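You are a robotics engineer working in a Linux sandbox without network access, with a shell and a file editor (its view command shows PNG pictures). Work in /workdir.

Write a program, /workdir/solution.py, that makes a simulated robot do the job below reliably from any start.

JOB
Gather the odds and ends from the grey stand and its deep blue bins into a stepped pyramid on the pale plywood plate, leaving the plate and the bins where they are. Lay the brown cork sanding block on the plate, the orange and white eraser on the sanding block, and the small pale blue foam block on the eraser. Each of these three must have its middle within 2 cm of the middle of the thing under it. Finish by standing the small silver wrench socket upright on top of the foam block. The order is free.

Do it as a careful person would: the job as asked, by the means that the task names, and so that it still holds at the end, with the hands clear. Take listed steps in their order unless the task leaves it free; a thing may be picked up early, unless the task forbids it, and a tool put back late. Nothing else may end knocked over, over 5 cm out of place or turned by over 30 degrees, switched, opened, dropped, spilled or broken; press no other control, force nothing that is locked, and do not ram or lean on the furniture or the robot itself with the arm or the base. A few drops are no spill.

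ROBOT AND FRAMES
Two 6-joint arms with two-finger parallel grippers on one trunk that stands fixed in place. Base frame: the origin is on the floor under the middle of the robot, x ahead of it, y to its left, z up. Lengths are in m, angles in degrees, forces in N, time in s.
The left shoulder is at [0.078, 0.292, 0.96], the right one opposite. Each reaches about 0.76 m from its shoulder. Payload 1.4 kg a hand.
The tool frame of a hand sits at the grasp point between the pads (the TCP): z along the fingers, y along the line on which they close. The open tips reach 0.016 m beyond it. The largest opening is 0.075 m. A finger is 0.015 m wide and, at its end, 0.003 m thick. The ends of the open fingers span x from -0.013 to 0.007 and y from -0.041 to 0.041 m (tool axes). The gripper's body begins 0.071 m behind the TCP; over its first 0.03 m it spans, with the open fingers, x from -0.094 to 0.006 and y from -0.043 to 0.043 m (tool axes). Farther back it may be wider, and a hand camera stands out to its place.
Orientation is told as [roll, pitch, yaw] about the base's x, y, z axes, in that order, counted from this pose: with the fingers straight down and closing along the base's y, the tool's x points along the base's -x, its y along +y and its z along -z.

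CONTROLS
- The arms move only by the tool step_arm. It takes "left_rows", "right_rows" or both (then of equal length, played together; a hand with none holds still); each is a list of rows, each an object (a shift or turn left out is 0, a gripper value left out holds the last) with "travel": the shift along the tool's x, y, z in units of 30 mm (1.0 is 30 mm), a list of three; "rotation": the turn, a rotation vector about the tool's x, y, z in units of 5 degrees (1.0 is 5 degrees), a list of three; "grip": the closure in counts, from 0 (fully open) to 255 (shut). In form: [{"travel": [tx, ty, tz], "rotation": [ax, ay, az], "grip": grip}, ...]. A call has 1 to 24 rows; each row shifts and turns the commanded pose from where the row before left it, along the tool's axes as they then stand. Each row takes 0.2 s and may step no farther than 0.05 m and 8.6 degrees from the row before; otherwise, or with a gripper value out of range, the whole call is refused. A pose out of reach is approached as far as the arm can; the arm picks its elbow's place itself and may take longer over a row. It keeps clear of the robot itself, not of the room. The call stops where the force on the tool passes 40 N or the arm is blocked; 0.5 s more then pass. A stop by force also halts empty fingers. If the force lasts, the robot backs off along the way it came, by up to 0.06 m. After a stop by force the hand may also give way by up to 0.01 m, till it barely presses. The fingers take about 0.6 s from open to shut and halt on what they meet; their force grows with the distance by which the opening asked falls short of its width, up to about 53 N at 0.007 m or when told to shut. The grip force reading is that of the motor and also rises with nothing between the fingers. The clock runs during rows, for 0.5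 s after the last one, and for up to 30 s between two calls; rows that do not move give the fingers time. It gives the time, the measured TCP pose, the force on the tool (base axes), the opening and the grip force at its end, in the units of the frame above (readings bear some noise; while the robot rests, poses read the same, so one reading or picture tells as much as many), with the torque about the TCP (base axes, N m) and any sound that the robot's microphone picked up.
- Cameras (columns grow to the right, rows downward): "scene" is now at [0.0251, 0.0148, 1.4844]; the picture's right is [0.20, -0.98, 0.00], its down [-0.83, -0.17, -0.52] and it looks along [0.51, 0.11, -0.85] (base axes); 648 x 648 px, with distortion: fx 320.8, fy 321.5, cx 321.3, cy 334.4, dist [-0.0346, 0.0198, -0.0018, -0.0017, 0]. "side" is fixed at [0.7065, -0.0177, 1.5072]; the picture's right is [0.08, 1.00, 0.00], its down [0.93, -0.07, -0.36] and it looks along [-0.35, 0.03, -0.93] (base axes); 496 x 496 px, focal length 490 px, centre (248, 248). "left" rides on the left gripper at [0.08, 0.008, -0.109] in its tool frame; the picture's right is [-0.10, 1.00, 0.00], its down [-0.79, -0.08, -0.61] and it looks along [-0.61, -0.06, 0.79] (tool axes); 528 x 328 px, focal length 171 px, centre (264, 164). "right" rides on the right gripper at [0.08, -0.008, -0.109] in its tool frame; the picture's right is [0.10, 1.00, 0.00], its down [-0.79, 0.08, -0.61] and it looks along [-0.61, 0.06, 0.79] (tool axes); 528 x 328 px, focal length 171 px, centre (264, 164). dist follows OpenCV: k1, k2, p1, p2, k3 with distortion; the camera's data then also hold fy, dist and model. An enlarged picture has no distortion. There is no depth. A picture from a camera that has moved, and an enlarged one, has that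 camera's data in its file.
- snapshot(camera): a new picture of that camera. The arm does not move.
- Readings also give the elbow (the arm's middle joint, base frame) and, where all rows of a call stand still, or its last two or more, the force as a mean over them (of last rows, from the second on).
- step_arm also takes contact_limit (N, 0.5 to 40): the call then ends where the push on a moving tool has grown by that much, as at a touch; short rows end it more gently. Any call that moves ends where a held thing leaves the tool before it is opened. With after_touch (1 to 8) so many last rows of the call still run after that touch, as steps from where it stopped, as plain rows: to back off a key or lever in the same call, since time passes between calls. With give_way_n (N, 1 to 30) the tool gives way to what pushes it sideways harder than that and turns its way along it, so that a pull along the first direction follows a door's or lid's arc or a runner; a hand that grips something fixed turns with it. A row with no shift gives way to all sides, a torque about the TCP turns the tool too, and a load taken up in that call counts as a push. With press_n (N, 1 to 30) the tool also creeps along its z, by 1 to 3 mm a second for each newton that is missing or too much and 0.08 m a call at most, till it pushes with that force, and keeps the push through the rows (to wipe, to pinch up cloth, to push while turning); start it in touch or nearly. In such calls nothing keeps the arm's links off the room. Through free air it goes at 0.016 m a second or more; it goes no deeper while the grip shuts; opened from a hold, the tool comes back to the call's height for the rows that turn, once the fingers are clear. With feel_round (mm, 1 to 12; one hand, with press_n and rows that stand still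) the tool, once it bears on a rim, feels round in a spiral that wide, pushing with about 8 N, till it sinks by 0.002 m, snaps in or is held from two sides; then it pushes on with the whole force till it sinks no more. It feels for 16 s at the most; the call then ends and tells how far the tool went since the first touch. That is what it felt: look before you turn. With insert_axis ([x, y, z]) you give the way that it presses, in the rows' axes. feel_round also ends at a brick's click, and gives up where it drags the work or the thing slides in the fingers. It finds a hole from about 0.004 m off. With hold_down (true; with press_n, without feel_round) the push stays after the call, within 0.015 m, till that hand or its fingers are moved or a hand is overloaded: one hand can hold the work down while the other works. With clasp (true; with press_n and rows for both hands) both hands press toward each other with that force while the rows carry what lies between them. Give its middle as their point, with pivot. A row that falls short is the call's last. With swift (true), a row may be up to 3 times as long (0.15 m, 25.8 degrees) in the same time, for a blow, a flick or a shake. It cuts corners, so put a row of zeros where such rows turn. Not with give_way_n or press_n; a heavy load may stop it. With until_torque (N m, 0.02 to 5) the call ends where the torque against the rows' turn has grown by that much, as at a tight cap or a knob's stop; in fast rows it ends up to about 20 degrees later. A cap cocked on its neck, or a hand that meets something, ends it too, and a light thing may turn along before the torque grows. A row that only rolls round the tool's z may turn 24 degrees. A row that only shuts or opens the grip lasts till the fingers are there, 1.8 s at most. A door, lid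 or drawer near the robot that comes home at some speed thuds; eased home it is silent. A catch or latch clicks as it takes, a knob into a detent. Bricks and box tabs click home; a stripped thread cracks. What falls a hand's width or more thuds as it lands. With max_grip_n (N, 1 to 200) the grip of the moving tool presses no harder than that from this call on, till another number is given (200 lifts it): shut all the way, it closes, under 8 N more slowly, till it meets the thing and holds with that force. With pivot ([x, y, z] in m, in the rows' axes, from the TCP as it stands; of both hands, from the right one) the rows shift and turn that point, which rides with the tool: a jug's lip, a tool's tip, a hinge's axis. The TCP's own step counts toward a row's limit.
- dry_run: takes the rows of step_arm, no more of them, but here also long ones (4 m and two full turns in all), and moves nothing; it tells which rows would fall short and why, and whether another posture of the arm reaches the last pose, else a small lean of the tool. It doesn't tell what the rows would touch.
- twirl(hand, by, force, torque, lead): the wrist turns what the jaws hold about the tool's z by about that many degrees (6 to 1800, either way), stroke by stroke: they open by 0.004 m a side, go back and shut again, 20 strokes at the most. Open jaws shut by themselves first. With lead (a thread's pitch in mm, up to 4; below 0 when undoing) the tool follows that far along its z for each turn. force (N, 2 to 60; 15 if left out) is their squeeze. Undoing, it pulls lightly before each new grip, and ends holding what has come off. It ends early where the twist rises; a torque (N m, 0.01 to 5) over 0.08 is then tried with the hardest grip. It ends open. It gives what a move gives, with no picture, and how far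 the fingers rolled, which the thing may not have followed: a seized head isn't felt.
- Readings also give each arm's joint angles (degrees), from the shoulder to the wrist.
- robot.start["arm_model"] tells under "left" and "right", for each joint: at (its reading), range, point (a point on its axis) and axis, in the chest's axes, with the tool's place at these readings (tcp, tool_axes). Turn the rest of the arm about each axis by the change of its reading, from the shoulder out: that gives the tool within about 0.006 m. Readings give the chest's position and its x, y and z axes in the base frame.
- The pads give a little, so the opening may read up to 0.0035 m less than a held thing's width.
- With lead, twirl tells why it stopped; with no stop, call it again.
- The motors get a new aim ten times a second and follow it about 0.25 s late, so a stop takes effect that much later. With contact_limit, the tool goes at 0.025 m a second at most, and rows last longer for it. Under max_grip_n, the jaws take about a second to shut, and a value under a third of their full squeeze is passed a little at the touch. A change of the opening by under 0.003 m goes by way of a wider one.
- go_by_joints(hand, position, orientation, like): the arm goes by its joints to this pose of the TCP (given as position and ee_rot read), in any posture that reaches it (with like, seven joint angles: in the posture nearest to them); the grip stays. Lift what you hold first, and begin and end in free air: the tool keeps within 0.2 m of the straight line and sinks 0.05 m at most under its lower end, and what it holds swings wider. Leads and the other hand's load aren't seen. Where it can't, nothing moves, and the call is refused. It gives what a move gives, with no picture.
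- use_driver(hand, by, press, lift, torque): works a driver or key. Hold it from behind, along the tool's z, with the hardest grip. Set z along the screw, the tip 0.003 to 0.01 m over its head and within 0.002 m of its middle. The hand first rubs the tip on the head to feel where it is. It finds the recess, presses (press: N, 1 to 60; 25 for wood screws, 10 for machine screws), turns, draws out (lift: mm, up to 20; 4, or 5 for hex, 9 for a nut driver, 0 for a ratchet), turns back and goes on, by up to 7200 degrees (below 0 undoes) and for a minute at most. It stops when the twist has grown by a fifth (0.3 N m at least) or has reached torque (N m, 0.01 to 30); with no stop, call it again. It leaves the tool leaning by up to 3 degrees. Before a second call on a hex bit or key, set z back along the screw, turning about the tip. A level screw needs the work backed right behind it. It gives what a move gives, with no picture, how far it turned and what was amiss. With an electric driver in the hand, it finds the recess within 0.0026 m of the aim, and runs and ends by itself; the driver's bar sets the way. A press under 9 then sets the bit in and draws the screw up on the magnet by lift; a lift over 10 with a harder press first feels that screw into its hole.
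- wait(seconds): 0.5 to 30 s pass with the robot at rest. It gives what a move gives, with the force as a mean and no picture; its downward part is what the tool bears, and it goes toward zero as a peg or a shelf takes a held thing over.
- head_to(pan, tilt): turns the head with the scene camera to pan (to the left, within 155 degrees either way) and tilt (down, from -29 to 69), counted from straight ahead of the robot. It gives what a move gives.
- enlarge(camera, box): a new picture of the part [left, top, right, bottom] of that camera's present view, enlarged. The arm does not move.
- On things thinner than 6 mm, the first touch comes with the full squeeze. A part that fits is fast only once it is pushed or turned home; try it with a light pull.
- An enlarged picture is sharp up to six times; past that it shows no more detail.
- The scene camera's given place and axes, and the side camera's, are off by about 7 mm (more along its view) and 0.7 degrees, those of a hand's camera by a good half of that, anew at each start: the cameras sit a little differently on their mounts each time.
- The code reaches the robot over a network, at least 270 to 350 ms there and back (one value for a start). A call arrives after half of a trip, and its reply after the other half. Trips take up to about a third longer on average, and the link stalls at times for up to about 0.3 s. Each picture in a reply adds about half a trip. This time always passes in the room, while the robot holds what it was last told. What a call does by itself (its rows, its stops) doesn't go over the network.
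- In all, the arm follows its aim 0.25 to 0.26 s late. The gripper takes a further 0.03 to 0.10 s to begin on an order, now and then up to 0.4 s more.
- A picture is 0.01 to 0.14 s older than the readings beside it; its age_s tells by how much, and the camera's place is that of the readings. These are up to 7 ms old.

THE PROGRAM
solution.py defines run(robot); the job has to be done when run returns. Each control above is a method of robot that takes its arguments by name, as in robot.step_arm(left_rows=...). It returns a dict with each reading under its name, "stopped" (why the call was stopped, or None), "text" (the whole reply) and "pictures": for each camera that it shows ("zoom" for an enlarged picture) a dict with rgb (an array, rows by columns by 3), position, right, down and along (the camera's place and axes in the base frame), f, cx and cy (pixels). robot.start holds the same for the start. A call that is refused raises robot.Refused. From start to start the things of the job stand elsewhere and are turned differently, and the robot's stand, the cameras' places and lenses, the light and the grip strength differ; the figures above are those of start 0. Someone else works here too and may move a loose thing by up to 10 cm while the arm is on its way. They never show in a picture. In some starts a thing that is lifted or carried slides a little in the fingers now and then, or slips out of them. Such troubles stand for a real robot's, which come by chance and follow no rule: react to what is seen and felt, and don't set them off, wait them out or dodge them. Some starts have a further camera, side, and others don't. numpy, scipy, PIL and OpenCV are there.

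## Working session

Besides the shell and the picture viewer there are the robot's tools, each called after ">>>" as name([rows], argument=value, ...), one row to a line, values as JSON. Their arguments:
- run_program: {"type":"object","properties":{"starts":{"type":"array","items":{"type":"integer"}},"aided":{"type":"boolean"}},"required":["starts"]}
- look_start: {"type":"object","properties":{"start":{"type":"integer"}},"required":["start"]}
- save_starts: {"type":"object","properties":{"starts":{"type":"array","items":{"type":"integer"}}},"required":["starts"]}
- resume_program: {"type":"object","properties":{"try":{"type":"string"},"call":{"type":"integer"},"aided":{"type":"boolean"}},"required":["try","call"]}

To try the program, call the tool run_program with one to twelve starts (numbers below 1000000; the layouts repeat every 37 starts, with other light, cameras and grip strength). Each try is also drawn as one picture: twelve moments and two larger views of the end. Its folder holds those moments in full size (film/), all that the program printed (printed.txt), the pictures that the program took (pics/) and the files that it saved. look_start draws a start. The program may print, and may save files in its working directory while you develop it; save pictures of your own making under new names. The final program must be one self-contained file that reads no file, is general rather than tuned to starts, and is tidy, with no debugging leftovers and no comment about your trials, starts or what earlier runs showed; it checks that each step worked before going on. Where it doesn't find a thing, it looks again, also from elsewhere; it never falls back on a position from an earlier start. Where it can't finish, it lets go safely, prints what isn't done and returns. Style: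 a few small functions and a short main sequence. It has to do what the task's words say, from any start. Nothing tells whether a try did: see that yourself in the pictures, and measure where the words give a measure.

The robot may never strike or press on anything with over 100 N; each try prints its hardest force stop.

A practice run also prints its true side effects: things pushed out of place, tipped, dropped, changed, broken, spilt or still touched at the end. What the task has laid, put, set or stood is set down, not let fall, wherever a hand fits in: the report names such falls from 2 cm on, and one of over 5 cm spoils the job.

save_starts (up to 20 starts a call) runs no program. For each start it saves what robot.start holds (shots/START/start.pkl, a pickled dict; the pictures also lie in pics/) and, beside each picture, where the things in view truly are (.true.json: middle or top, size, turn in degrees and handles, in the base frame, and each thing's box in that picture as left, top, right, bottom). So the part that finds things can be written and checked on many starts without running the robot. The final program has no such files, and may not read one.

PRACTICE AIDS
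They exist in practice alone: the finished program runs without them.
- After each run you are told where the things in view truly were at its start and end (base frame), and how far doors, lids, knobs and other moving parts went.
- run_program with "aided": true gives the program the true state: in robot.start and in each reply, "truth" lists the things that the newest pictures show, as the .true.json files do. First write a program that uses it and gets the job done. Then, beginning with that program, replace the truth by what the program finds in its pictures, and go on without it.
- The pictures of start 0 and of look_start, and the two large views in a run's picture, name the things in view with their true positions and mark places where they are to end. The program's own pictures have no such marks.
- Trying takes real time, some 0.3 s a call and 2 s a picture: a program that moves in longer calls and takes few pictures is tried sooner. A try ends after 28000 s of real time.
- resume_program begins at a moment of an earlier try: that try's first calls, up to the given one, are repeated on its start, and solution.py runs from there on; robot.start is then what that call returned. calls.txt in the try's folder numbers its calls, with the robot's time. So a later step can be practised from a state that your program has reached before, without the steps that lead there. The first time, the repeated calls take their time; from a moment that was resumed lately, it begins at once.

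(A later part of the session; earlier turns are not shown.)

```bash
cd /workdir && wc -l src/*.py tail.py && cat src/a_base.py src/b_view.py
```

```text
  276 src/a_base.py
  189 src/b_view.py
  257 src/c_arm.py
  169 src/d_cell.py
  175 src/e_plan.py
  255 src/f_work.py
  103 tail.py
 1424 total
"""Stack cork block, eraser, foam block and wrench socket on the plywood plate.

The head camera surveys the stand. The hand cameras then guide every grip and every
set-down, and the same pictures calibrate the arms, whose readings are off by degrees.
"""
import itertools
from collections import namedtuple

import cv2
import numpy as np
from scipy.spatial.transform import Rotation

UP = np.array([0.0, 0.0, 1.0])
STAND_TOP = 0.600
WORK_AREA = np.array([(0.20, -0.58), (0.82, 0.48)])
STACK = ["plate", "block", "eraser", "foam", "socket"]
SIZES = {"plate": (0.160, 0.090, 0.012), "block": (0.110, 0.062, 0.030),
         "eraser": (0.062, 0.022, 0.012), "foam": (0.035, 0.025, 0.022),
         "socket": (0.0185, 0.0185, 0.028), "bin": (0.235, 0.150, 0.125)}
ROUNDING = {"plate": 0.0, "block": 0.003, "eraser": 0.001, "foam": 0.0005, "bin": 0.002}
BIN_FLOOR = 0.004
# A bin's walls as (low corner, high corner); the low front wall is at +x.
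BIN_WALLS = [((-0.1175, -0.075, -0.0625), (0.1175, -0.072, 0.0625)),
             ((-0.1175, 0.072, -0.0625), (0.1175, 0.075, 0.0625)),
             ((-0.1175, -0.075, -0.0625), (-0.1090, 0.075, 0.0625)),
             ((0.1135, -0.075, -0.0625), (0.1175, 0.075, 0.0))]

WIDEST = 0.075
FINGERS_DOWN = np.diag([-1.0, 1.0, -1.0])
# Sections of a finger in the tool frame: z, least x, greatest x, thickness.
FINGER = np.array([(0.016, -0.010, 0.005, 0.0043), (-0.008, -0.028, 0.005, 0.0081),
                   (-0.02, -0.037, 0.005, 0.0123), (-0.04, -0.058, 0.006, 0.0197),
                   (-0.06, -0.094, 0.007, 0.026), (-0.075, -0.094, 0.007, 0.026)])


class Trouble(Exception):
    """A step did not work out."""


# ---------------------------------------------------------------- geometry

def turn(vector):
    return Rotation.from_rotvec(vector).as_matrix()


def turn_vector(matrix):
    return Rotation.from_matrix(matrix).as_rotvec()


def about(axis, degrees):
    """Rotation, or rotations, about the x (0), y (1) or z (2) axis."""
    angle, i, j = np.radians(degrees), (axis + 1) % 3, (axis + 2) % 3
    matrix = np.zeros(np.shape(angle) + (3, 3))
    matrix[..., axis, axis] = 1.0
    matrix[..., i, i] = matrix[..., j, j] = np.cos(angle)
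    matrix[..., j, i], matrix[..., i, j] = np.sin(angle), -np.sin(angle)
    return matrix


def length(v):
    return np.linalg.norm(v, axis=-1)


def unit(v):
    return v / np.maximum(length(v), 1e-12)[..., None]


def ramp(value, zero, one):
    return np.clip((value - zero) / (one - zero), 0.0, 1.0)


def grid(*axes):
    return np.stack(np.meshgrid(*axes, indexing="ij"), -1).reshape(-1, len(axes)).astype(float)


def pose_of(position=(0, 0, 0), axes=np.eye(3)):
    """The 4 x 4 matrix, or matrices, of a pose."""
    position, axes = np.asarray(position, float), np.asarray(axes, float)
    pose = np.zeros(np.broadcast_shapes(position.shape[:-1], axes.shape[:-2]) + (4, 4))
    pose[..., :3, :3], pose[..., :3, 3], pose[..., 3, 3] = axes, position, 1.0
    return pose


def apply(pose, points):
    return np.asarray(points) @ np.swapaxes(pose[..., :3, :3], -1, -2) + pose[..., None, :3, 3]


def nudged(pose, twist):
    """The pose shifted by twist[:3] and turned about its own origin by twist[3:]."""
    return pose_of(pose[..., :3, 3] + twist[..., :3], turn(twist[..., 3:]) @ pose[..., :3, :3])


def raised(pose, height):
    return pose_of(pose[..., :3, 3] + height * UP, pose[..., :3, :3])


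def twist_between(a, b):
    rotation = b[..., :3, :3] @ np.swapaxes(a[..., :3, :3], -1, -2)
    return np.concatenate([b[..., :3, 3] - a[..., :3, 3], turn_vector(rotation)], -1)


def straight(a, b, count=20):
    return nudged(a, np.linspace(0, 1, count)[:, None] * twist_between(a, b))


def lever(arm):
    """Turns a twist about one point into the same motion told about a point `arm` away."""
    matrix = np.eye(6)
    matrix[:3, 3:] = np.cross(np.eye(3), arm).T
    return matrix


def spread(shift, height, tilt, yaw):
    """Covariance of a twist from standard deviations in metres and degrees."""
    return np.diag(np.r_[shift, shift, height, np.radians([tilt, tilt, yaw])] ** 2)


def hidden_by(boxes, eye, points):
    """Which points lie behind or inside one of the boxes, each (pose, half size)."""
    hidden = np.zeros(len(points), bool)
    for pose, half in boxes:
        start = (eye - pose[:3, 3]) @ pose[:3, :3]
        way = (points - eye) @ pose[:3, :3] + 1e-12
        a, b = (-half - start) / way, (half - start) / way
        enter, leave = np.minimum(a, b).max(1), np.maximum(a, b).min(1)
        hidden |= (enter < leave) & (enter < 1) & (leave > 0)
    return hidden


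def distance_to(boxes, points):
    """Distance of each point from the nearest box; negative inside."""
    least = np.ones(points.shape[:-1], np.float32)
    low, high = points.reshape(-1, 3).min(0), points.reshape(-1, 3).max(0)
    for pose, half in boxes:
        reach = np.abs(pose[:3, :3]) @ half + 0.04
        if np.all(pose[:3, 3] + reach > low) and np.all(pose[:3, 3] - reach < high):
            x, y, z = (np.abs(points @ np.float32(axis) - float(pose[:3, 3] @ axis)) - float(size)
                       for axis, size in zip(pose[:3, :3].T, half))
            outside = np.sqrt(np.maximum(x, 0) ** 2 + np.maximum(y, 0) ** 2 + np.maximum(z, 0) ** 2)
            least = np.minimum(least, outside + np.minimum(np.maximum(np.maximum(x, y), z), 0))
    return least


# ---------------------------------------------------------------- shapes

class Thing:
    """A box of known size. The pose is that of its middle."""

    def __init__(self, kind, pose):
        self.kind, self.pose = kind, pose
        self.half = np.array(SIZES[kind]) / 2

    def correct(self, twist):
        self.pose = nudged(self.pose, twist)

    @property
    def middle(self):
        return self.pose[:3, 3]

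    @property
    def top(self):
        return self.middle[2] + self.extent(UP)

    @property
    def foot(self):
        return self.middle[2] - self.extent(UP)

    def extent(self, way):
        """How far it reaches from its middle in a direction."""
        return np.abs(way @ self.pose[:3, :3]) @ self.half

    def covers(self, points, margin=0.0):
        """Whether it is over or under the points."""
        offset = (points - self.middle) * (1, 1, 0)
        return np.all(np.abs(offset @ self.pose[:3, :3]) < self.half + margin, -1)

    def boxes(self, grow=0.0):
        return [(self.pose, self.half + grow)]

    def outline(self, eye, pose):
        """Short pieces (n x 2 x 3) of the edges seen from eye and, on the silhouette, the way out."""
        pieces, outward = [], []
        for a, b, out in self.edges((eye - pose[:3, 3]) @ pose[:3, :3]):
            cuts = np.linspace(a, b, int(np.clip(length(b - a) / 0.012, 1, 6)) + 1)
            pieces += list(zip(cuts, cuts[1:]))
            outward += [out] * (len(cuts) - 1)
        return apply(pose, np.array(pieces)), np.array(outward) @ pose[:3, :3].T

    def edges(self, eye):
        radius = ROUNDING[self.kind]
        for along, signs in itertools.product(range(3), grid((-1, 1), (-1, 1))):
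            normals = np.eye(3)[[(along + 1) % 3, (along + 2) % 3]] * signs[:, None]
            corner, way = normals.sum(0), np.eye(3)[along]
            middle = corner * (self.half - radius)
            facing = normals @ (eye - middle) > 0
            if facing.any() and not (facing.all() and self.kind == "block"):
                out = corner if facing.all() else np.cross(way, eye - middle)
                middle = middle + radius * unit(out) * np.sign(out @ corner)
                reach = way * (self.half - radius - 0.001)
                yield middle - reach, middle + reach, corner * (not facing.all())

    def marks(self, eye, pose, gap):
        """Points that should show its own colour from eye, and points that should not."""
        pieces, outward = self.outline(eye, pose)
        outer = outward.any(1)
        a, b = pieces[outer, 0], pieces[outer, 1]
        out = unit(np.cross(b - a, eye - a))
        out *= np.sign((outward[outer] * out).sum(1, keepdims=True))
        depth = min(0.012, 0.7 * np.median(self.half))
        inside, outside = (np.vstack([a + part * (b - a) + side * (gap + away * depth) * out
                                      for part, away in ((0.2, 0.0), (0.8, 0.35), (0.5, 1.0))]) for side in (-1, 1))
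        if self.kind == "eraser":
            along = (inside - pose[:3, 3]) @ pose[:3, 0] / self.half[0]
            inside, outside = inside[along < 0.2], np.vstack([outside, inside[along > 0.5]])
        return inside, outside


class Bin(Thing):
    """An open box with a low front wall."""

    def boxes(self, grow=0.0):
        return [(self.pose @ pose_of(np.add(low, high) / 2), np.subtract(high, low) / 2 + grow)
                for low, high in BIN_WALLS]

    def edges(self, eye):
        for a, b, out in super().edges(eye):
            low_rim = min(a[2], b[2]) > 0 and min(a[0], b[0]) > 0
            yield (a * (1, 1, 0), b * (1, 1, 0), out) if low_rim else (a, b, out)


class Tube(Thing):
    """The socket: a cylinder along z with a dark hole."""

    def extent(self, way):
        local = np.abs(way @ self.pose[:3, :3])
        return self.half[0] * np.hypot(local[0], local[1]) + self.half[2] * local[2]

    def edges(self, eye):
        radius, end = self.half[0], UP * self.half[2] * np.sign(eye[2])
        ring = about(2, np.degrees(np.arctan2(eye[1], eye[0])) + np.arange(-90, 271, 30))[:, :, 0]
        end_in_view = abs(eye[2]) - self.half[2] > 0.2 * length(eye)
        for k, (a, b) in enumerate(zip(1.02 * radius * ring, 1.02 * radius * ring[1:])):
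            if k < 6:
                yield a - end, b - end, a - end
            if k < 6 or end_in_view:
                yield a + end, b + end, (a + end) * (k >= 6 or not end_in_view)
            if end_in_view:
                yield 0.76 * a + end, 0.76 * b + end, 0 * a
        for side in ring[[0, 6]] * radius:
            yield side - 0.9 * end, side + 0.9 * end, side

    def marks(self, eye, pose, gap):
        end = UP * self.half[2] * np.sign((eye - pose[:3, 3]) @ pose[:3, 2])
        ring = about(2, np.arange(0, 360, 20))[:, :, 0]
        return [apply(pose, np.vstack([radius * ring for radius in radii]) + end)
                for radii in ((0.002, 0.005), (0.0085, 0.012))]


class Fingers(Thing):
    """Both fingers as the hand's own camera sees them."""

    def __init__(self, opening, pose):
        self.kind, self.pose, self.half = "fingers", pose, np.full(3, 0.004)
        z, back, front, thickness = FINGER.T
        sections = [np.c_[x, opening / 2 + y, z] for x in (back, front) for y in (0 * z + 0.001, thickness)]
        self.corners = np.array([np.multiply(sections, (1, side, 1)) for side in (1, -1)])

    def edges(self, eye):
        for (inner, _, tip, outer), out in zip(self.corners, np.array([(0, 1, 0), (0, -1, 0)])):
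            yield tip[0] - 0.001 * out, outer[0] - 0.001 * out, UP
            yield from ((a, b, -out) for a, b in zip(inner, inner[1:3]))
            yield from ((a, b, out) for a, b in zip(outer, outer[1:4]))


def make_thing(kind, pose):
    return {"bin": Bin, "socket": Tube}.get(kind, Thing)(kind, pose)


# ---------------------------------------------------------------- pictures

Fit = namedtuple("Fit", "twist information contrast strength")
NO_FIT = Fit(np.zeros(6), np.zeros((6, 6)), 0.0, 0.0)


def sample(image, pixels):
    """Bilinear samples of an image; NaN outside it."""
    flat = np.asarray(pixels, np.float32).reshape(-1, 2)
    padded = np.vstack([flat, np.zeros((-len(flat) % 512 + 512, 2), np.float32)]).reshape(-1, 512, 2)
    values = cv2.remap(image, padded, None, cv2.INTER_LINEAR, borderValue=(np.nan,) * 4)
    return values.reshape((-1,) + image.shape[2:])[:len(flat)].reshape(np.shape(pixels)[:-1] + image.shape[2:])


def mean_of_known(values, axis, least):
    """Mean that skips NaN; NaN itself where fewer than `least` values are known."""
    known = np.isfinite(values).sum(axis)
    return np.where(known >= least, np.nansum(values, axis) / np.maximum(known, 1), np.nan)


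def camera_pose(picture):
    left, _, right = np.linalg.svd(np.array([picture["right"], picture["down"], picture["along"]]).T)
    return pose_of(picture["position"], left @ right)


class View:
    """One picture with the best known pose of its camera (x right, y down, z ahead)."""

    def __init__(self, picture, pose):
        self.pose, self.focal = pose, picture["f"]
        self.centre = np.array([picture["cx"], picture["cy"]]) - 0.5
        self.rgb = np.array(picture["rgb"], np.float32)
        self.masked = np.zeros(self.rgb.shape[:2], np.uint8)
        self.shades, self.logs, self.maps = None, None, {}

    @property
    def eye(self):
        return self.pose[:3, 3]

    def pixels(self, points):
        local = (points - self.eye) @ self.pose[:3, :3]
        return local[..., :2] / np.maximum(local[..., 2:], 1e-4) * self.focal + self.centre

    def scale(self, point):
        """Pixels per metre at a point."""
        return self.focal / max((point - self.eye) @ self.pose[:3, 2], 0.02)

    def mask(self, points):
        """Ignore the part of the picture that these points enclose."""
        hull = cv2.convexHull(np.int32(np.clip(self.pixels(points), -4000, 4000).round()))
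        cv2.fillConvexPoly(self.masked, hull, 1)
        cv2.polylines(self.masked, [hull], True, 1, 5)
        for image in (self.shades, self.logs):
            image[self.masked > 0] = np.nan
        self.maps = {}

    def balance(self, spot, white):
        """Takes out the colour cast, judged by the grey stand near a spot. Gives that cast."""
        near = np.linspace(-0.16, 0.16, 40)
        colours = sample(cv2.blur(self.rgb, (3, 3)), self.pixels(grid(spot[0] + near, spot[1] + near, [STAND_TOP])))
        colours = colours[np.nan_to_num(colours[:, 1]) > 90]
        tints = colours / colours[:, 1:2]
        for window in (0.14, 0.08, 0.05):
            alike = tints[np.abs(tints / (np.ones(3) if white is None else white) - 1).max(1) < window]
            if len(alike) > 150:
                white = np.median(alike, 0)
        rgb = self.rgb / np.float32(1.0 if white is None else white)
        grey = rgb.mean(2, keepdims=True)
        self.shades = cv2.GaussianBlur(np.dstack([grey, 2 * (rgb - grey)]), (0, 0), 0.6)
        self.logs = np.log(cv2.GaussianBlur(rgb, (0, 0), 1.0) + 1)
        return white

    def likeness(self, kind):
        """For each pixel, how much its colour is that of this kind of thing."""
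        if kind not in self.maps:
            red, blue = (self.logs[..., k] - self.logs[..., 1] for k in (0, 2))
            light = self.logs[..., 1]
            self.maps[kind] = np.float32({
                "plate": lambda: ramp(blue, -0.08, -0.16) * ramp(red, 0.21, 0.15),
                "block": lambda: ramp(blue, -0.18, -0.3) * ramp(red, 0.13, 0.2),
                "eraser": lambda: ramp(red, 0.3, 0.42),
                "foam": lambda: ramp(red, -0.03, -0.07) * ramp(blue, 0.26, 0.14) * ramp(blue, -0.12, -0.04),
                "bin": lambda: ramp(blue - red, 0.08, 0.2) * ramp(blue + 2 * red, 0.5, 0.3),
                "stand": lambda: ramp(np.hypot(red, blue), 0.16, 0.08) * ramp(light, 3.6, 4.0),
                "fingers": lambda: -light - 2 * np.hypot(red, blue),
                "socket": lambda: -light - 2 * np.maximum(blue - red, 0)}[kind]())
        return self.maps[kind]

    def contrast(self, kind, inside, outside):
        """How much more the inside pixels look like this kind than the outside ones, row by row."""
        a, b = (mean_of_known(sample(self.likeness(kind), pixels), -1, max(6, 0.25 * pixels.shape[-2]))
                for pixels in (inside, outside))
        return np.nan_to_num(a - b)


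def best_twist(score, start, doubt, prior, weight, count):
    """Random search round `start` for the twist with the best score that the prior allows."""
    chance, shape, inverse = np.random.default_rng(0), np.linalg.cholesky(doubt).T, np.linalg.inv(prior)
    for size in (1.0, 0.6, 0.35, 0.2):
        tries = start + size * np.vstack([np.zeros(6), chance.normal(size=(count, 6)) @ shape])
        scores = score(tries)
        index = np.argmax(scores - weight * ((tries @ inverse) * tries).sum(1))
        start = tries[index]
    return start, scores[index]


def colour_fit(view, thing, boxes, prior):
    """Moves the thing until it covers its own colour in the picture. Gives (twist, contrast)."""
    scale = view.scale(thing.middle)
    marks = [points[~hidden_by(boxes, view.eye, points)] for points in thing.marks(view.eye, thing.pose, 1.5 / scale)]
    if min(map(len, marks)) < 8:
        return np.zeros(6), 0.0
    across = np.hstack([view.pose[:3, :2].T, np.zeros((2, 3))])
    reach = 3 * np.sqrt(np.linalg.eigvalsh(across @ prior @ across.T).max()) + 0.002
    shifts = grid(*[np.linspace(-reach, reach, 2 * int(np.clip(reach / 0.002, 2, 22)) + 1)] * 2)
    contrast = view.contrast(thing.kind, *(view.pixels(points) + scale * shifts[:, None] for points in marks))
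    shift = shifts[np.argmax(contrast - 0.08 * (length(shifts) / reach) ** 2)]
    start = prior @ across.T @ np.linalg.solve(across @ prior @ across.T + 1e-7 * np.eye(2), shift)
    doubt = np.linalg.inv(np.linalg.inv(prior) + across.T @ across / min(0.006, 0.3 * np.median(thing.half)) ** 2)

    def score(twists):
        moves = nudged(pose_of(thing.middle), twists)
        return view.contrast(thing.kind, *(view.pixels(apply(moves, points - thing.middle)) for points in marks))

    return best_twist(score, start, doubt, prior, 0.004, 200)


def edge_profiles(view, thing, pose, boxes, offsets):
    """Edge strength across each visible piece of the outline, and how a twist moves each piece."""
    pieces, _ = thing.outline(view.eye, pose)
    middles, ends = pieces.mean(1), view.pixels(pieces)
    way = ends[:, 1] - ends[:, 0]
    across = unit(way)[:, ::-1] * (1, -1)
    marks = ends[:, None, 0] + np.linspace(0.08, 0.92, 7)[:, None] * way[:, None]
    steps = np.r_[offsets[0] - np.array([1.0, 0.5]), offsets, offsets[-1] + np.array([0.5, 1.0])]
    shades = mean_of_known(sample(view.shades, marks[:, None] + steps[:, None, None] * across[:, None, None]), 2, 4)
    step = length(shades[:, 4:] - shades[:, :-4]) / (np.nan_to_num(shades[..., 0]).max(1)[:, None] + 25)
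    seen = np.isfinite(step[:, np.abs(offsets) <= 1]).all(1) & (length(way) > 1.5)
    seen &= ((middles - view.eye) @ view.pose[:3, 2] > 0.02) & ~hidden_by(boxes, view.eye, middles)
    shift = np.stack([((view.pixels(middles + 1e-5 * e) - view.pixels(middles)) * across).sum(1) * 1e5
                      for e in np.eye(3)], 1)
    step = np.nan_to_num(step[seen])
    return step / (step + 0.15), np.hstack([shift, np.cross(middles - pose[:3, 3], shift)])[seen]


def nearest_peaks(profiles, offsets, expected):
    """Place and height of the strongest peak of each profile near where it is expected."""
    before, here, after = profiles[:, :-2], profiles[:, 1:-1], profiles[:, 2:]
    is_peak = (here >= before) & (here > after) & (before > 0) & (after > 0)
    nearness = np.exp(-0.5 * ((offsets[1:-1] - expected[:, None]) / 1.5) ** 2)
    at = np.arange(len(profiles)), np.argmax(here * is_peak * nearness, 1)
    part = 0.5 * (after[at] - before[at]) / np.maximum(2 * here[at] - before[at] - after[at], 1e-6)
    return offsets[1:-1][at[1]] + 0.5 * np.clip(part, -0.5, 0.5), here[at] * is_peak[at]


def edge_step(profiles, motion, offsets, twist, prior, blur):
    """One round of laying the outline on the edges. Gives (twist, information, edge strength)."""
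    inverse, rows = np.linalg.inv(prior), np.arange(len(profiles))

    def score(twists):
        cells = np.round(2 * ((twists - twist) @ motion.T - offsets[0])).astype(int)
        return np.pad(profiles, ((0, 0), (1, 1)))[rows, np.clip(cells + 1, 0, len(offsets) + 1)].sum(1)

    doubt = np.linalg.inv(inverse + 4 * motion.T @ motion / (len(motion) * offsets[-1] ** 2))
    change = best_twist(score, twist, doubt, prior, 0.12, 400)[0] - twist
    peaks, heights = nearest_peaks(profiles, offsets, motion @ change)
    for _ in range(4):
        weights = ramp(heights, 0.15, 0.5) / blur ** 2 / (1 + ((peaks - motion @ change) / (1.5 * blur)) ** 2)
        information = motion.T @ (motion * weights[:, None])
        change = np.linalg.solve(inverse + information, motion.T @ (weights * peaks) - inverse @ twist)
    return twist + change, information / 2, np.mean(heights * (np.abs(peaks - motion @ change) < 2 * blur))


def fit(view, thing, boxes, prior):
    """Finds the twist, of covariance `prior`, that lays the thing on its image; boxes may hide it."""
    twist, contrast = colour_fit(view, thing, boxes, prior)
    if contrast < 0.2:
        return NO_FIT
    scale = view.scale(thing.middle)
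    blur = np.hypot(0.45, scale * (0.002 if thing.kind == "bin" else 0.0006))
    for width in (2.0 + 0.002 * scale, 1.5 + 0.0007 * scale):
        offsets = np.arange(-np.ceil(2 * width), np.ceil(2 * width) + 1) / 2
        profiles, motion = edge_profiles(view, thing, nudged(thing.pose, twist), boxes, offsets)
        if len(profiles) < 4:
            return NO_FIT
        twist, information, strength = edge_step(profiles, motion, offsets, twist, prior, blur)
    return Fit(twist, information, contrast, strength)
```

```bash
cd /workdir && cat src/c_arm.py
```

```text
# ---------------------------------------------------------------- arms and cameras

class Linkage:
    """Kinematics of one arm in degrees: a yaw, three pitches, a yaw and a roll."""
    AXES = (2, 1, 1, 1, 2, 0)
    LEAST_BEND = 7.0

    def __init__(self, start, hand):
        model, joints = start["arm_model"][hand], [0, 1, 3, 4, 5, 6]
        points, axes, ranges, at = (np.array(model[key])[joints] for key in ("point", "axis", "range", "at"))
        chest = pose_of(start["chest position"], np.transpose(start["chest axes"]))
        points, axes = apply(chest, points), unit(axes @ chest[:3, :3].T)
        tool = chest @ pose_of(model["tcp"], np.transpose(model["tool_axes"]))
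        wrist = points[4] + axes[4] * ((points[5] - points[4]) @ axes[4])
        self.base = np.r_[points[0, :2], points[1, 2]]
        self.links = np.r_[0, length(np.diff([self.base, *points[1:4], wrist], axis=0)), 0]
        self.to_tool = pose_of(axes=about(1, 90)) @ pose_of((tool[:3, 3] - wrist) @ tool[:3, :3])
        angles = self.angles(tool)
        signs = np.sign((self.motions(angles)[3:].T * axes).sum(1))
        self.limits = np.sort(angles[:, None] + signs[:, None] * (ranges - at[:, None]), 1)
        self.limits[2, 0] = max(self.limits[2, 0], self.LEAST_BEND)

    def frames(self, angles):
        steps = [pose_of((link, 0, 0), about(axis, angles[..., k]))
                 for k, (link, axis) in enumerate(zip(self.links, self.AXES))]
        return list(itertools.accumulate([pose_of(self.base)] + steps, np.matmul))[1:]

    def pose(self, angles):
        return self.frames(angles)[-1] @ self.to_tool

    def motions(self, angles):
        """The tool's twist for one degree of each joint, as columns."""
        frames, tool = self.frames(angles), self.pose(angles)[:3, 3]
        axes = np.array([frame[:3, axis] for frame, axis in zip(frames, self.AXES)])
        return np.radians(np.hstack([np.cross(axes, [tool - frame[:3, 3] for frame in frames]), axes])).T

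    def angles(self, pose):
        """Joint angles for tool poses; the elbow comes out straight where one is out of reach."""
        _, offset, upper, fore, short, _ = self.links
        wrist = pose @ np.linalg.inv(self.to_tool)
        x, y, z = (wrist[..., k, 3] - self.base[k] for k in range(3))
        yaw = np.arctan2(y, x)
        local = about(2, -np.degrees(yaw)) @ wrist[..., :3, :3]
        pitch = np.pi / 2 - np.arctan2(local[..., 0, 0], -local[..., 2, 0])
        out, down = np.hypot(x, y) - offset - short * np.cos(pitch), -z - short * np.sin(pitch)
        bend = np.arccos(np.clip((out ** 2 + down ** 2 - upper ** 2 - fore ** 2) / (2 * upper * fore), -1, 1))
        shoulder = np.arctan2(down, out) - np.arctan2(fore * np.sin(bend), upper + fore * np.cos(bend))
        return np.degrees(np.stack([yaw, shoulder, bend, pitch - shoulder - bend,
                                    np.arcsin(np.clip(local[..., 1, 0], -1, 1)),
                                    np.arctan2(-local[..., 1, 2], local[..., 1, 1])], -1))

    def margin(self, angles):
        return np.minimum(angles - self.limits[:, 0], self.limits[:, 1] - angles).min(-1)


class Unknown:
    """Six numbers that the pictures reveal bit by bit."""

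    def __init__(self):
        self.value = np.zeros(6)

    def correct(self, change):
        self.value = self.value + change


class Belief:
    """Kalman filter over the things' poses and the robot's errors, six numbers to a part."""

    def __init__(self):
        self.slots, self.covariance = {}, np.zeros((0, 0))

    def loosen(self, part, covariance, keep=1.0):
        """Adds doubt about a part, after keeping only so much of its former error."""
        if part not in self.slots:
            self.slots[part] = slice(len(self.covariance), len(self.covariance) + 6)
            self.covariance = np.pad(self.covariance, (0, 6))
        slot = self.slots[part]
        self.covariance[slot] *= keep
        self.covariance[:, slot] *= keep
        self.covariance[slot, slot] += covariance

    def matrix(self, links):
        matrix = np.zeros((6, len(self.covariance)))
        for part, link in links.items():
            matrix[:, self.slots[part]] = link
        return matrix

    def doubt(self, links):
        """Covariance of a twist that depends on the parts through the matrices in `links`."""
        return self.matrix(links) @ self.covariance @ self.matrix(links).T

    def update(self, links, prior, found):
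        shared = self.covariance @ self.matrix(links).T
        change = shared @ np.linalg.solve(prior, found.twist)
        gain = found.information @ np.linalg.inv(np.eye(6) + prior @ found.information)
        self.covariance = self.covariance - shared @ (gain + gain.T) @ shared.T / 2
        for part, slot in self.slots.items():
            part.correct(change[slot])


class Head:
    """The head camera."""

    def __init__(self, robot, belief):
        self.robot, self.error, self.white = robot, Unknown(), None
        self.picture = robot.start["pictures"]["scene"]
        belief.loosen(self.error, spread(0.007, 0.009, 0.6, 0.6))

    def camera(self):
        return nudged(camera_pose(self.picture), self.error.value)

    def camera_errors(self):
        return {self.error: np.eye(6)}

    def view(self, points):
        """An enlarged picture of the part of the stand that holds these points."""
        pixels = View(self.picture, self.camera()).pixels(points)
        rows, columns = self.picture["rgb"].shape[:2]
        half = int(np.clip(np.ptp(pixels, axis=0).max() / 2, 54, min(rows, columns) // 2))
        x, y = np.clip((pixels.min(0) + pixels.max(0)) / 2, half, (columns - half, rows - half)).astype(int).tolist()
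        reply = self.robot.enlarge(camera="scene", box=[x - half, y - half, x + half, y + half])
        view = View(reply["pictures"]["zoom"], self.camera())
        self.white = view.balance(points.mean(0), self.white)
        return view


class Arm:
    """One arm: where it truly is, and how to get it to a true pose in spite of its friction."""
    FRICTION = np.array([0.23, 0.85, 0.4, 0.3, 0.27, 0.27])  # degrees that a joint stops short
    DRIFT = spread(0.0025, 0.0025, 0.5, 0.5)  # the part of its error that changes with posture

    def __init__(self, robot, hand, belief):
        self.robot, self.hand, self.belief = robot, hand, belief
        self.side = 1 if hand == "left" else -1
        self.linkage = Linkage(robot.start, hand)
        self.offsets, self.drift = Unknown(), Unknown()
        self.read(robot.start)
        self.aim = self.angles
        self.ways, self.friction, self.sag = np.zeros(6), self.FRICTION, np.zeros(6)
        self.held, self.white, self.mount_known = None, None, False
        picture = robot.start["pictures"][hand]
        self.mount = np.linalg.inv(self.linkage.pose(self.angles)) @ camera_pose(picture)
        self.view(picture, WORK_AREA.mean(0))
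        self.forget_errors()

    def forget_errors(self):
        """The joints' offsets tilt the hand by degrees but shift the fingertips only a little."""
        places = pose_of(grid((0.35, 0.55), [0.15 * self.side], [0.65]), FINGERS_DOWN)
        shifts = np.vstack([self.linkage.motions(angles)[:3] for angles in self.linkage.angles(places)])
        information = np.diag(np.array([1.0, 2.0, 3.0, 4.0, 2.0, 2.0]) ** -2) + shifts.T @ shifts / 0.009 ** 2
        for part, covariance in ((self.offsets, np.linalg.inv(information)), (self.drift, self.DRIFT)):
            part.value = np.zeros(6)
            self.belief.loosen(part, covariance, keep=0.0)

    def read(self, reply):
        axes = Rotation.from_euler("xyz", reply[self.hand + "_ee_rot"], degrees=True).as_matrix() @ FINGERS_DOWN
        self.angles = self.linkage.angles(pose_of(reply[self.hand + "_position"], axes))
        self.opening = reply[self.hand + "_grip_width"]

    def pose_at(self, angles):
        """The tool's true pose at these joint readings."""
        return nudged(self.linkage.pose(angles + self.offsets.value), self.drift.value)

    def angles_for(self, pose):
        return self.linkage.angles(nudged(pose, -self.drift.value)) - self.offsets.value

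    def margin(self, pose):
        """Degrees between the joints and their limits at true poses; negative out of reach."""
        angles = self.angles_for(pose)
        return np.minimum(self.linkage.margin(angles), angles[..., 2] + self.offsets.value[2] - Linkage.LEAST_BEND)

    def pose(self):
        return self.pose_at(self.angles)

    def camera(self):
        return self.pose() @ self.mount

    def camera_errors(self):
        to_camera = lever(self.pose()[:3, :3] @ self.mount[:3, 3])
        return {self.offsets: to_camera @ self.linkage.motions(self.angles + self.offsets.value), self.drift: to_camera}

    def view(self, picture, spot):
        """The hand camera's picture in the tool frame. The open fingers tell how the camera sits."""
        view = View(picture, self.camera())
        self.white = view.balance(spot, self.white)
        view.pose, fingers = self.mount, Fingers(self.opening, pose_of())
        if not self.mount_known and self.opening > WIDEST - 0.002:
            link = -lever(-view.eye)
            found = fit(view, fingers, [], link @ spread(0.0035, 0.0035, 0.4, 0.4) @ link.T)
            self.mount_known = found.strength > 0.55
            if self.mount_known:
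                view.pose = self.mount = nudged(self.mount, np.linalg.solve(link, found.twist))
        for finger in fingers.corners:
            view.mask(finger[:, :4].reshape(-1, 3))
            view.mask(finger[:, 3:].reshape(-1, 3))
        view.mask(grid((-0.094, 0.007), (-0.05, 0.05), (-0.058, -0.16)))
        return view

    def step(self, rows, **options):
        """Plays rows. Gives why the robot stopped early, if it did."""
        for first in range(0, len(rows), 24):
            before = self.angles
            reply = self.robot.step_arm(**{self.hand + "_rows": rows[first:first + 24]}, **options)
            self.read(reply)
            keep = np.exp(-np.abs(self.angles - before).max() / 50)
            self.drift.value *= keep
            self.belief.loosen(self.drift, (1 - keep ** 2) * self.DRIFT, keep)
            if reply["stopped"]:
                self.aim = self.angles + self.sag
                return reply["stopped"]
        return None

    def rows_along(self, aims, pace):
        """Rows that take the command through these joint angles at `pace` metres a row."""
        poses = self.linkage.pose(aims)
        twists = twist_between(poses[:-1], poses[1:])
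        effort = np.r_[0, np.maximum(length(twists[:, :3]) / pace, length(twists[:, 3:]) / 0.125).cumsum()]
        marks = np.linspace(0, effort[-1], int(effort[-1]) + 2)
        poses = self.linkage.pose(np.stack([np.interp(marks, effort, joint) for joint in aims.T], 1))
        return [{"travel": (step[:3, 3] / 0.03).tolist(), "rotation": np.degrees(turn_vector(step[:3, :3]) / 5).tolist()}
                for step in np.linalg.inv(poses[:-1]) @ poses[1:]]

    def follow(self, path, pace=0.03, free=True):
        """Moves through joint readings. Each joint is led by its friction, learnt in free air."""
        aims = [self.aim]
        for before, angles in zip([self.angles, *path], path):
            self.ways = np.clip(self.ways + (angles - before) / 0.08, -1, 1)
            aims.append(np.clip(angles + self.ways * self.friction + self.sag, *(self.linkage.limits + (-3, 0)).T))
        self.aim = aims[-1]
        stopped = self.step(self.rows_along(np.array(aims), pace) + [{}])
        if stopped:
            raise Trouble(f"the {self.hand} arm stopped: {stopped}")
        miss = path[-1] - self.angles
        if free and np.abs(miss).max() < 2.5:
            self.sag = self.sag + 0.5 * miss
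            self.friction = np.clip(self.friction + 0.2 * miss * self.ways, 0.3 * self.FRICTION, 1.6 * self.FRICTION)

    def move(self, goal, pace=0.015, free=True):
        """Straight to a true pose."""
        path = straight(self.pose(), goal)
        if self.margin(path[-1]) < -2:
            raise Trouble(f"the {self.hand} arm cannot reach there")
        self.follow(self.angles_for(path[1:]), pace, free)

    def settle(self, goal, tolerance, free=True):
        """Corrects until the tool is within `tolerance` of the goal sideways, twice that in height."""
        for _ in range(4):
            if length((self.pose() - goal)[:3, 3] * (1, 1, 0.5)) < tolerance:
                break
            self.move(goal, free=free)

    def grip(self, opening, force=200):
        stopped = self.step([{"grip": round(255 * (1 - opening / WIDEST))}, {}], max_grip_n=force)
        if stopped:
            raise Trouble(f"the {self.hand} fingers stopped: {stopped}")
```

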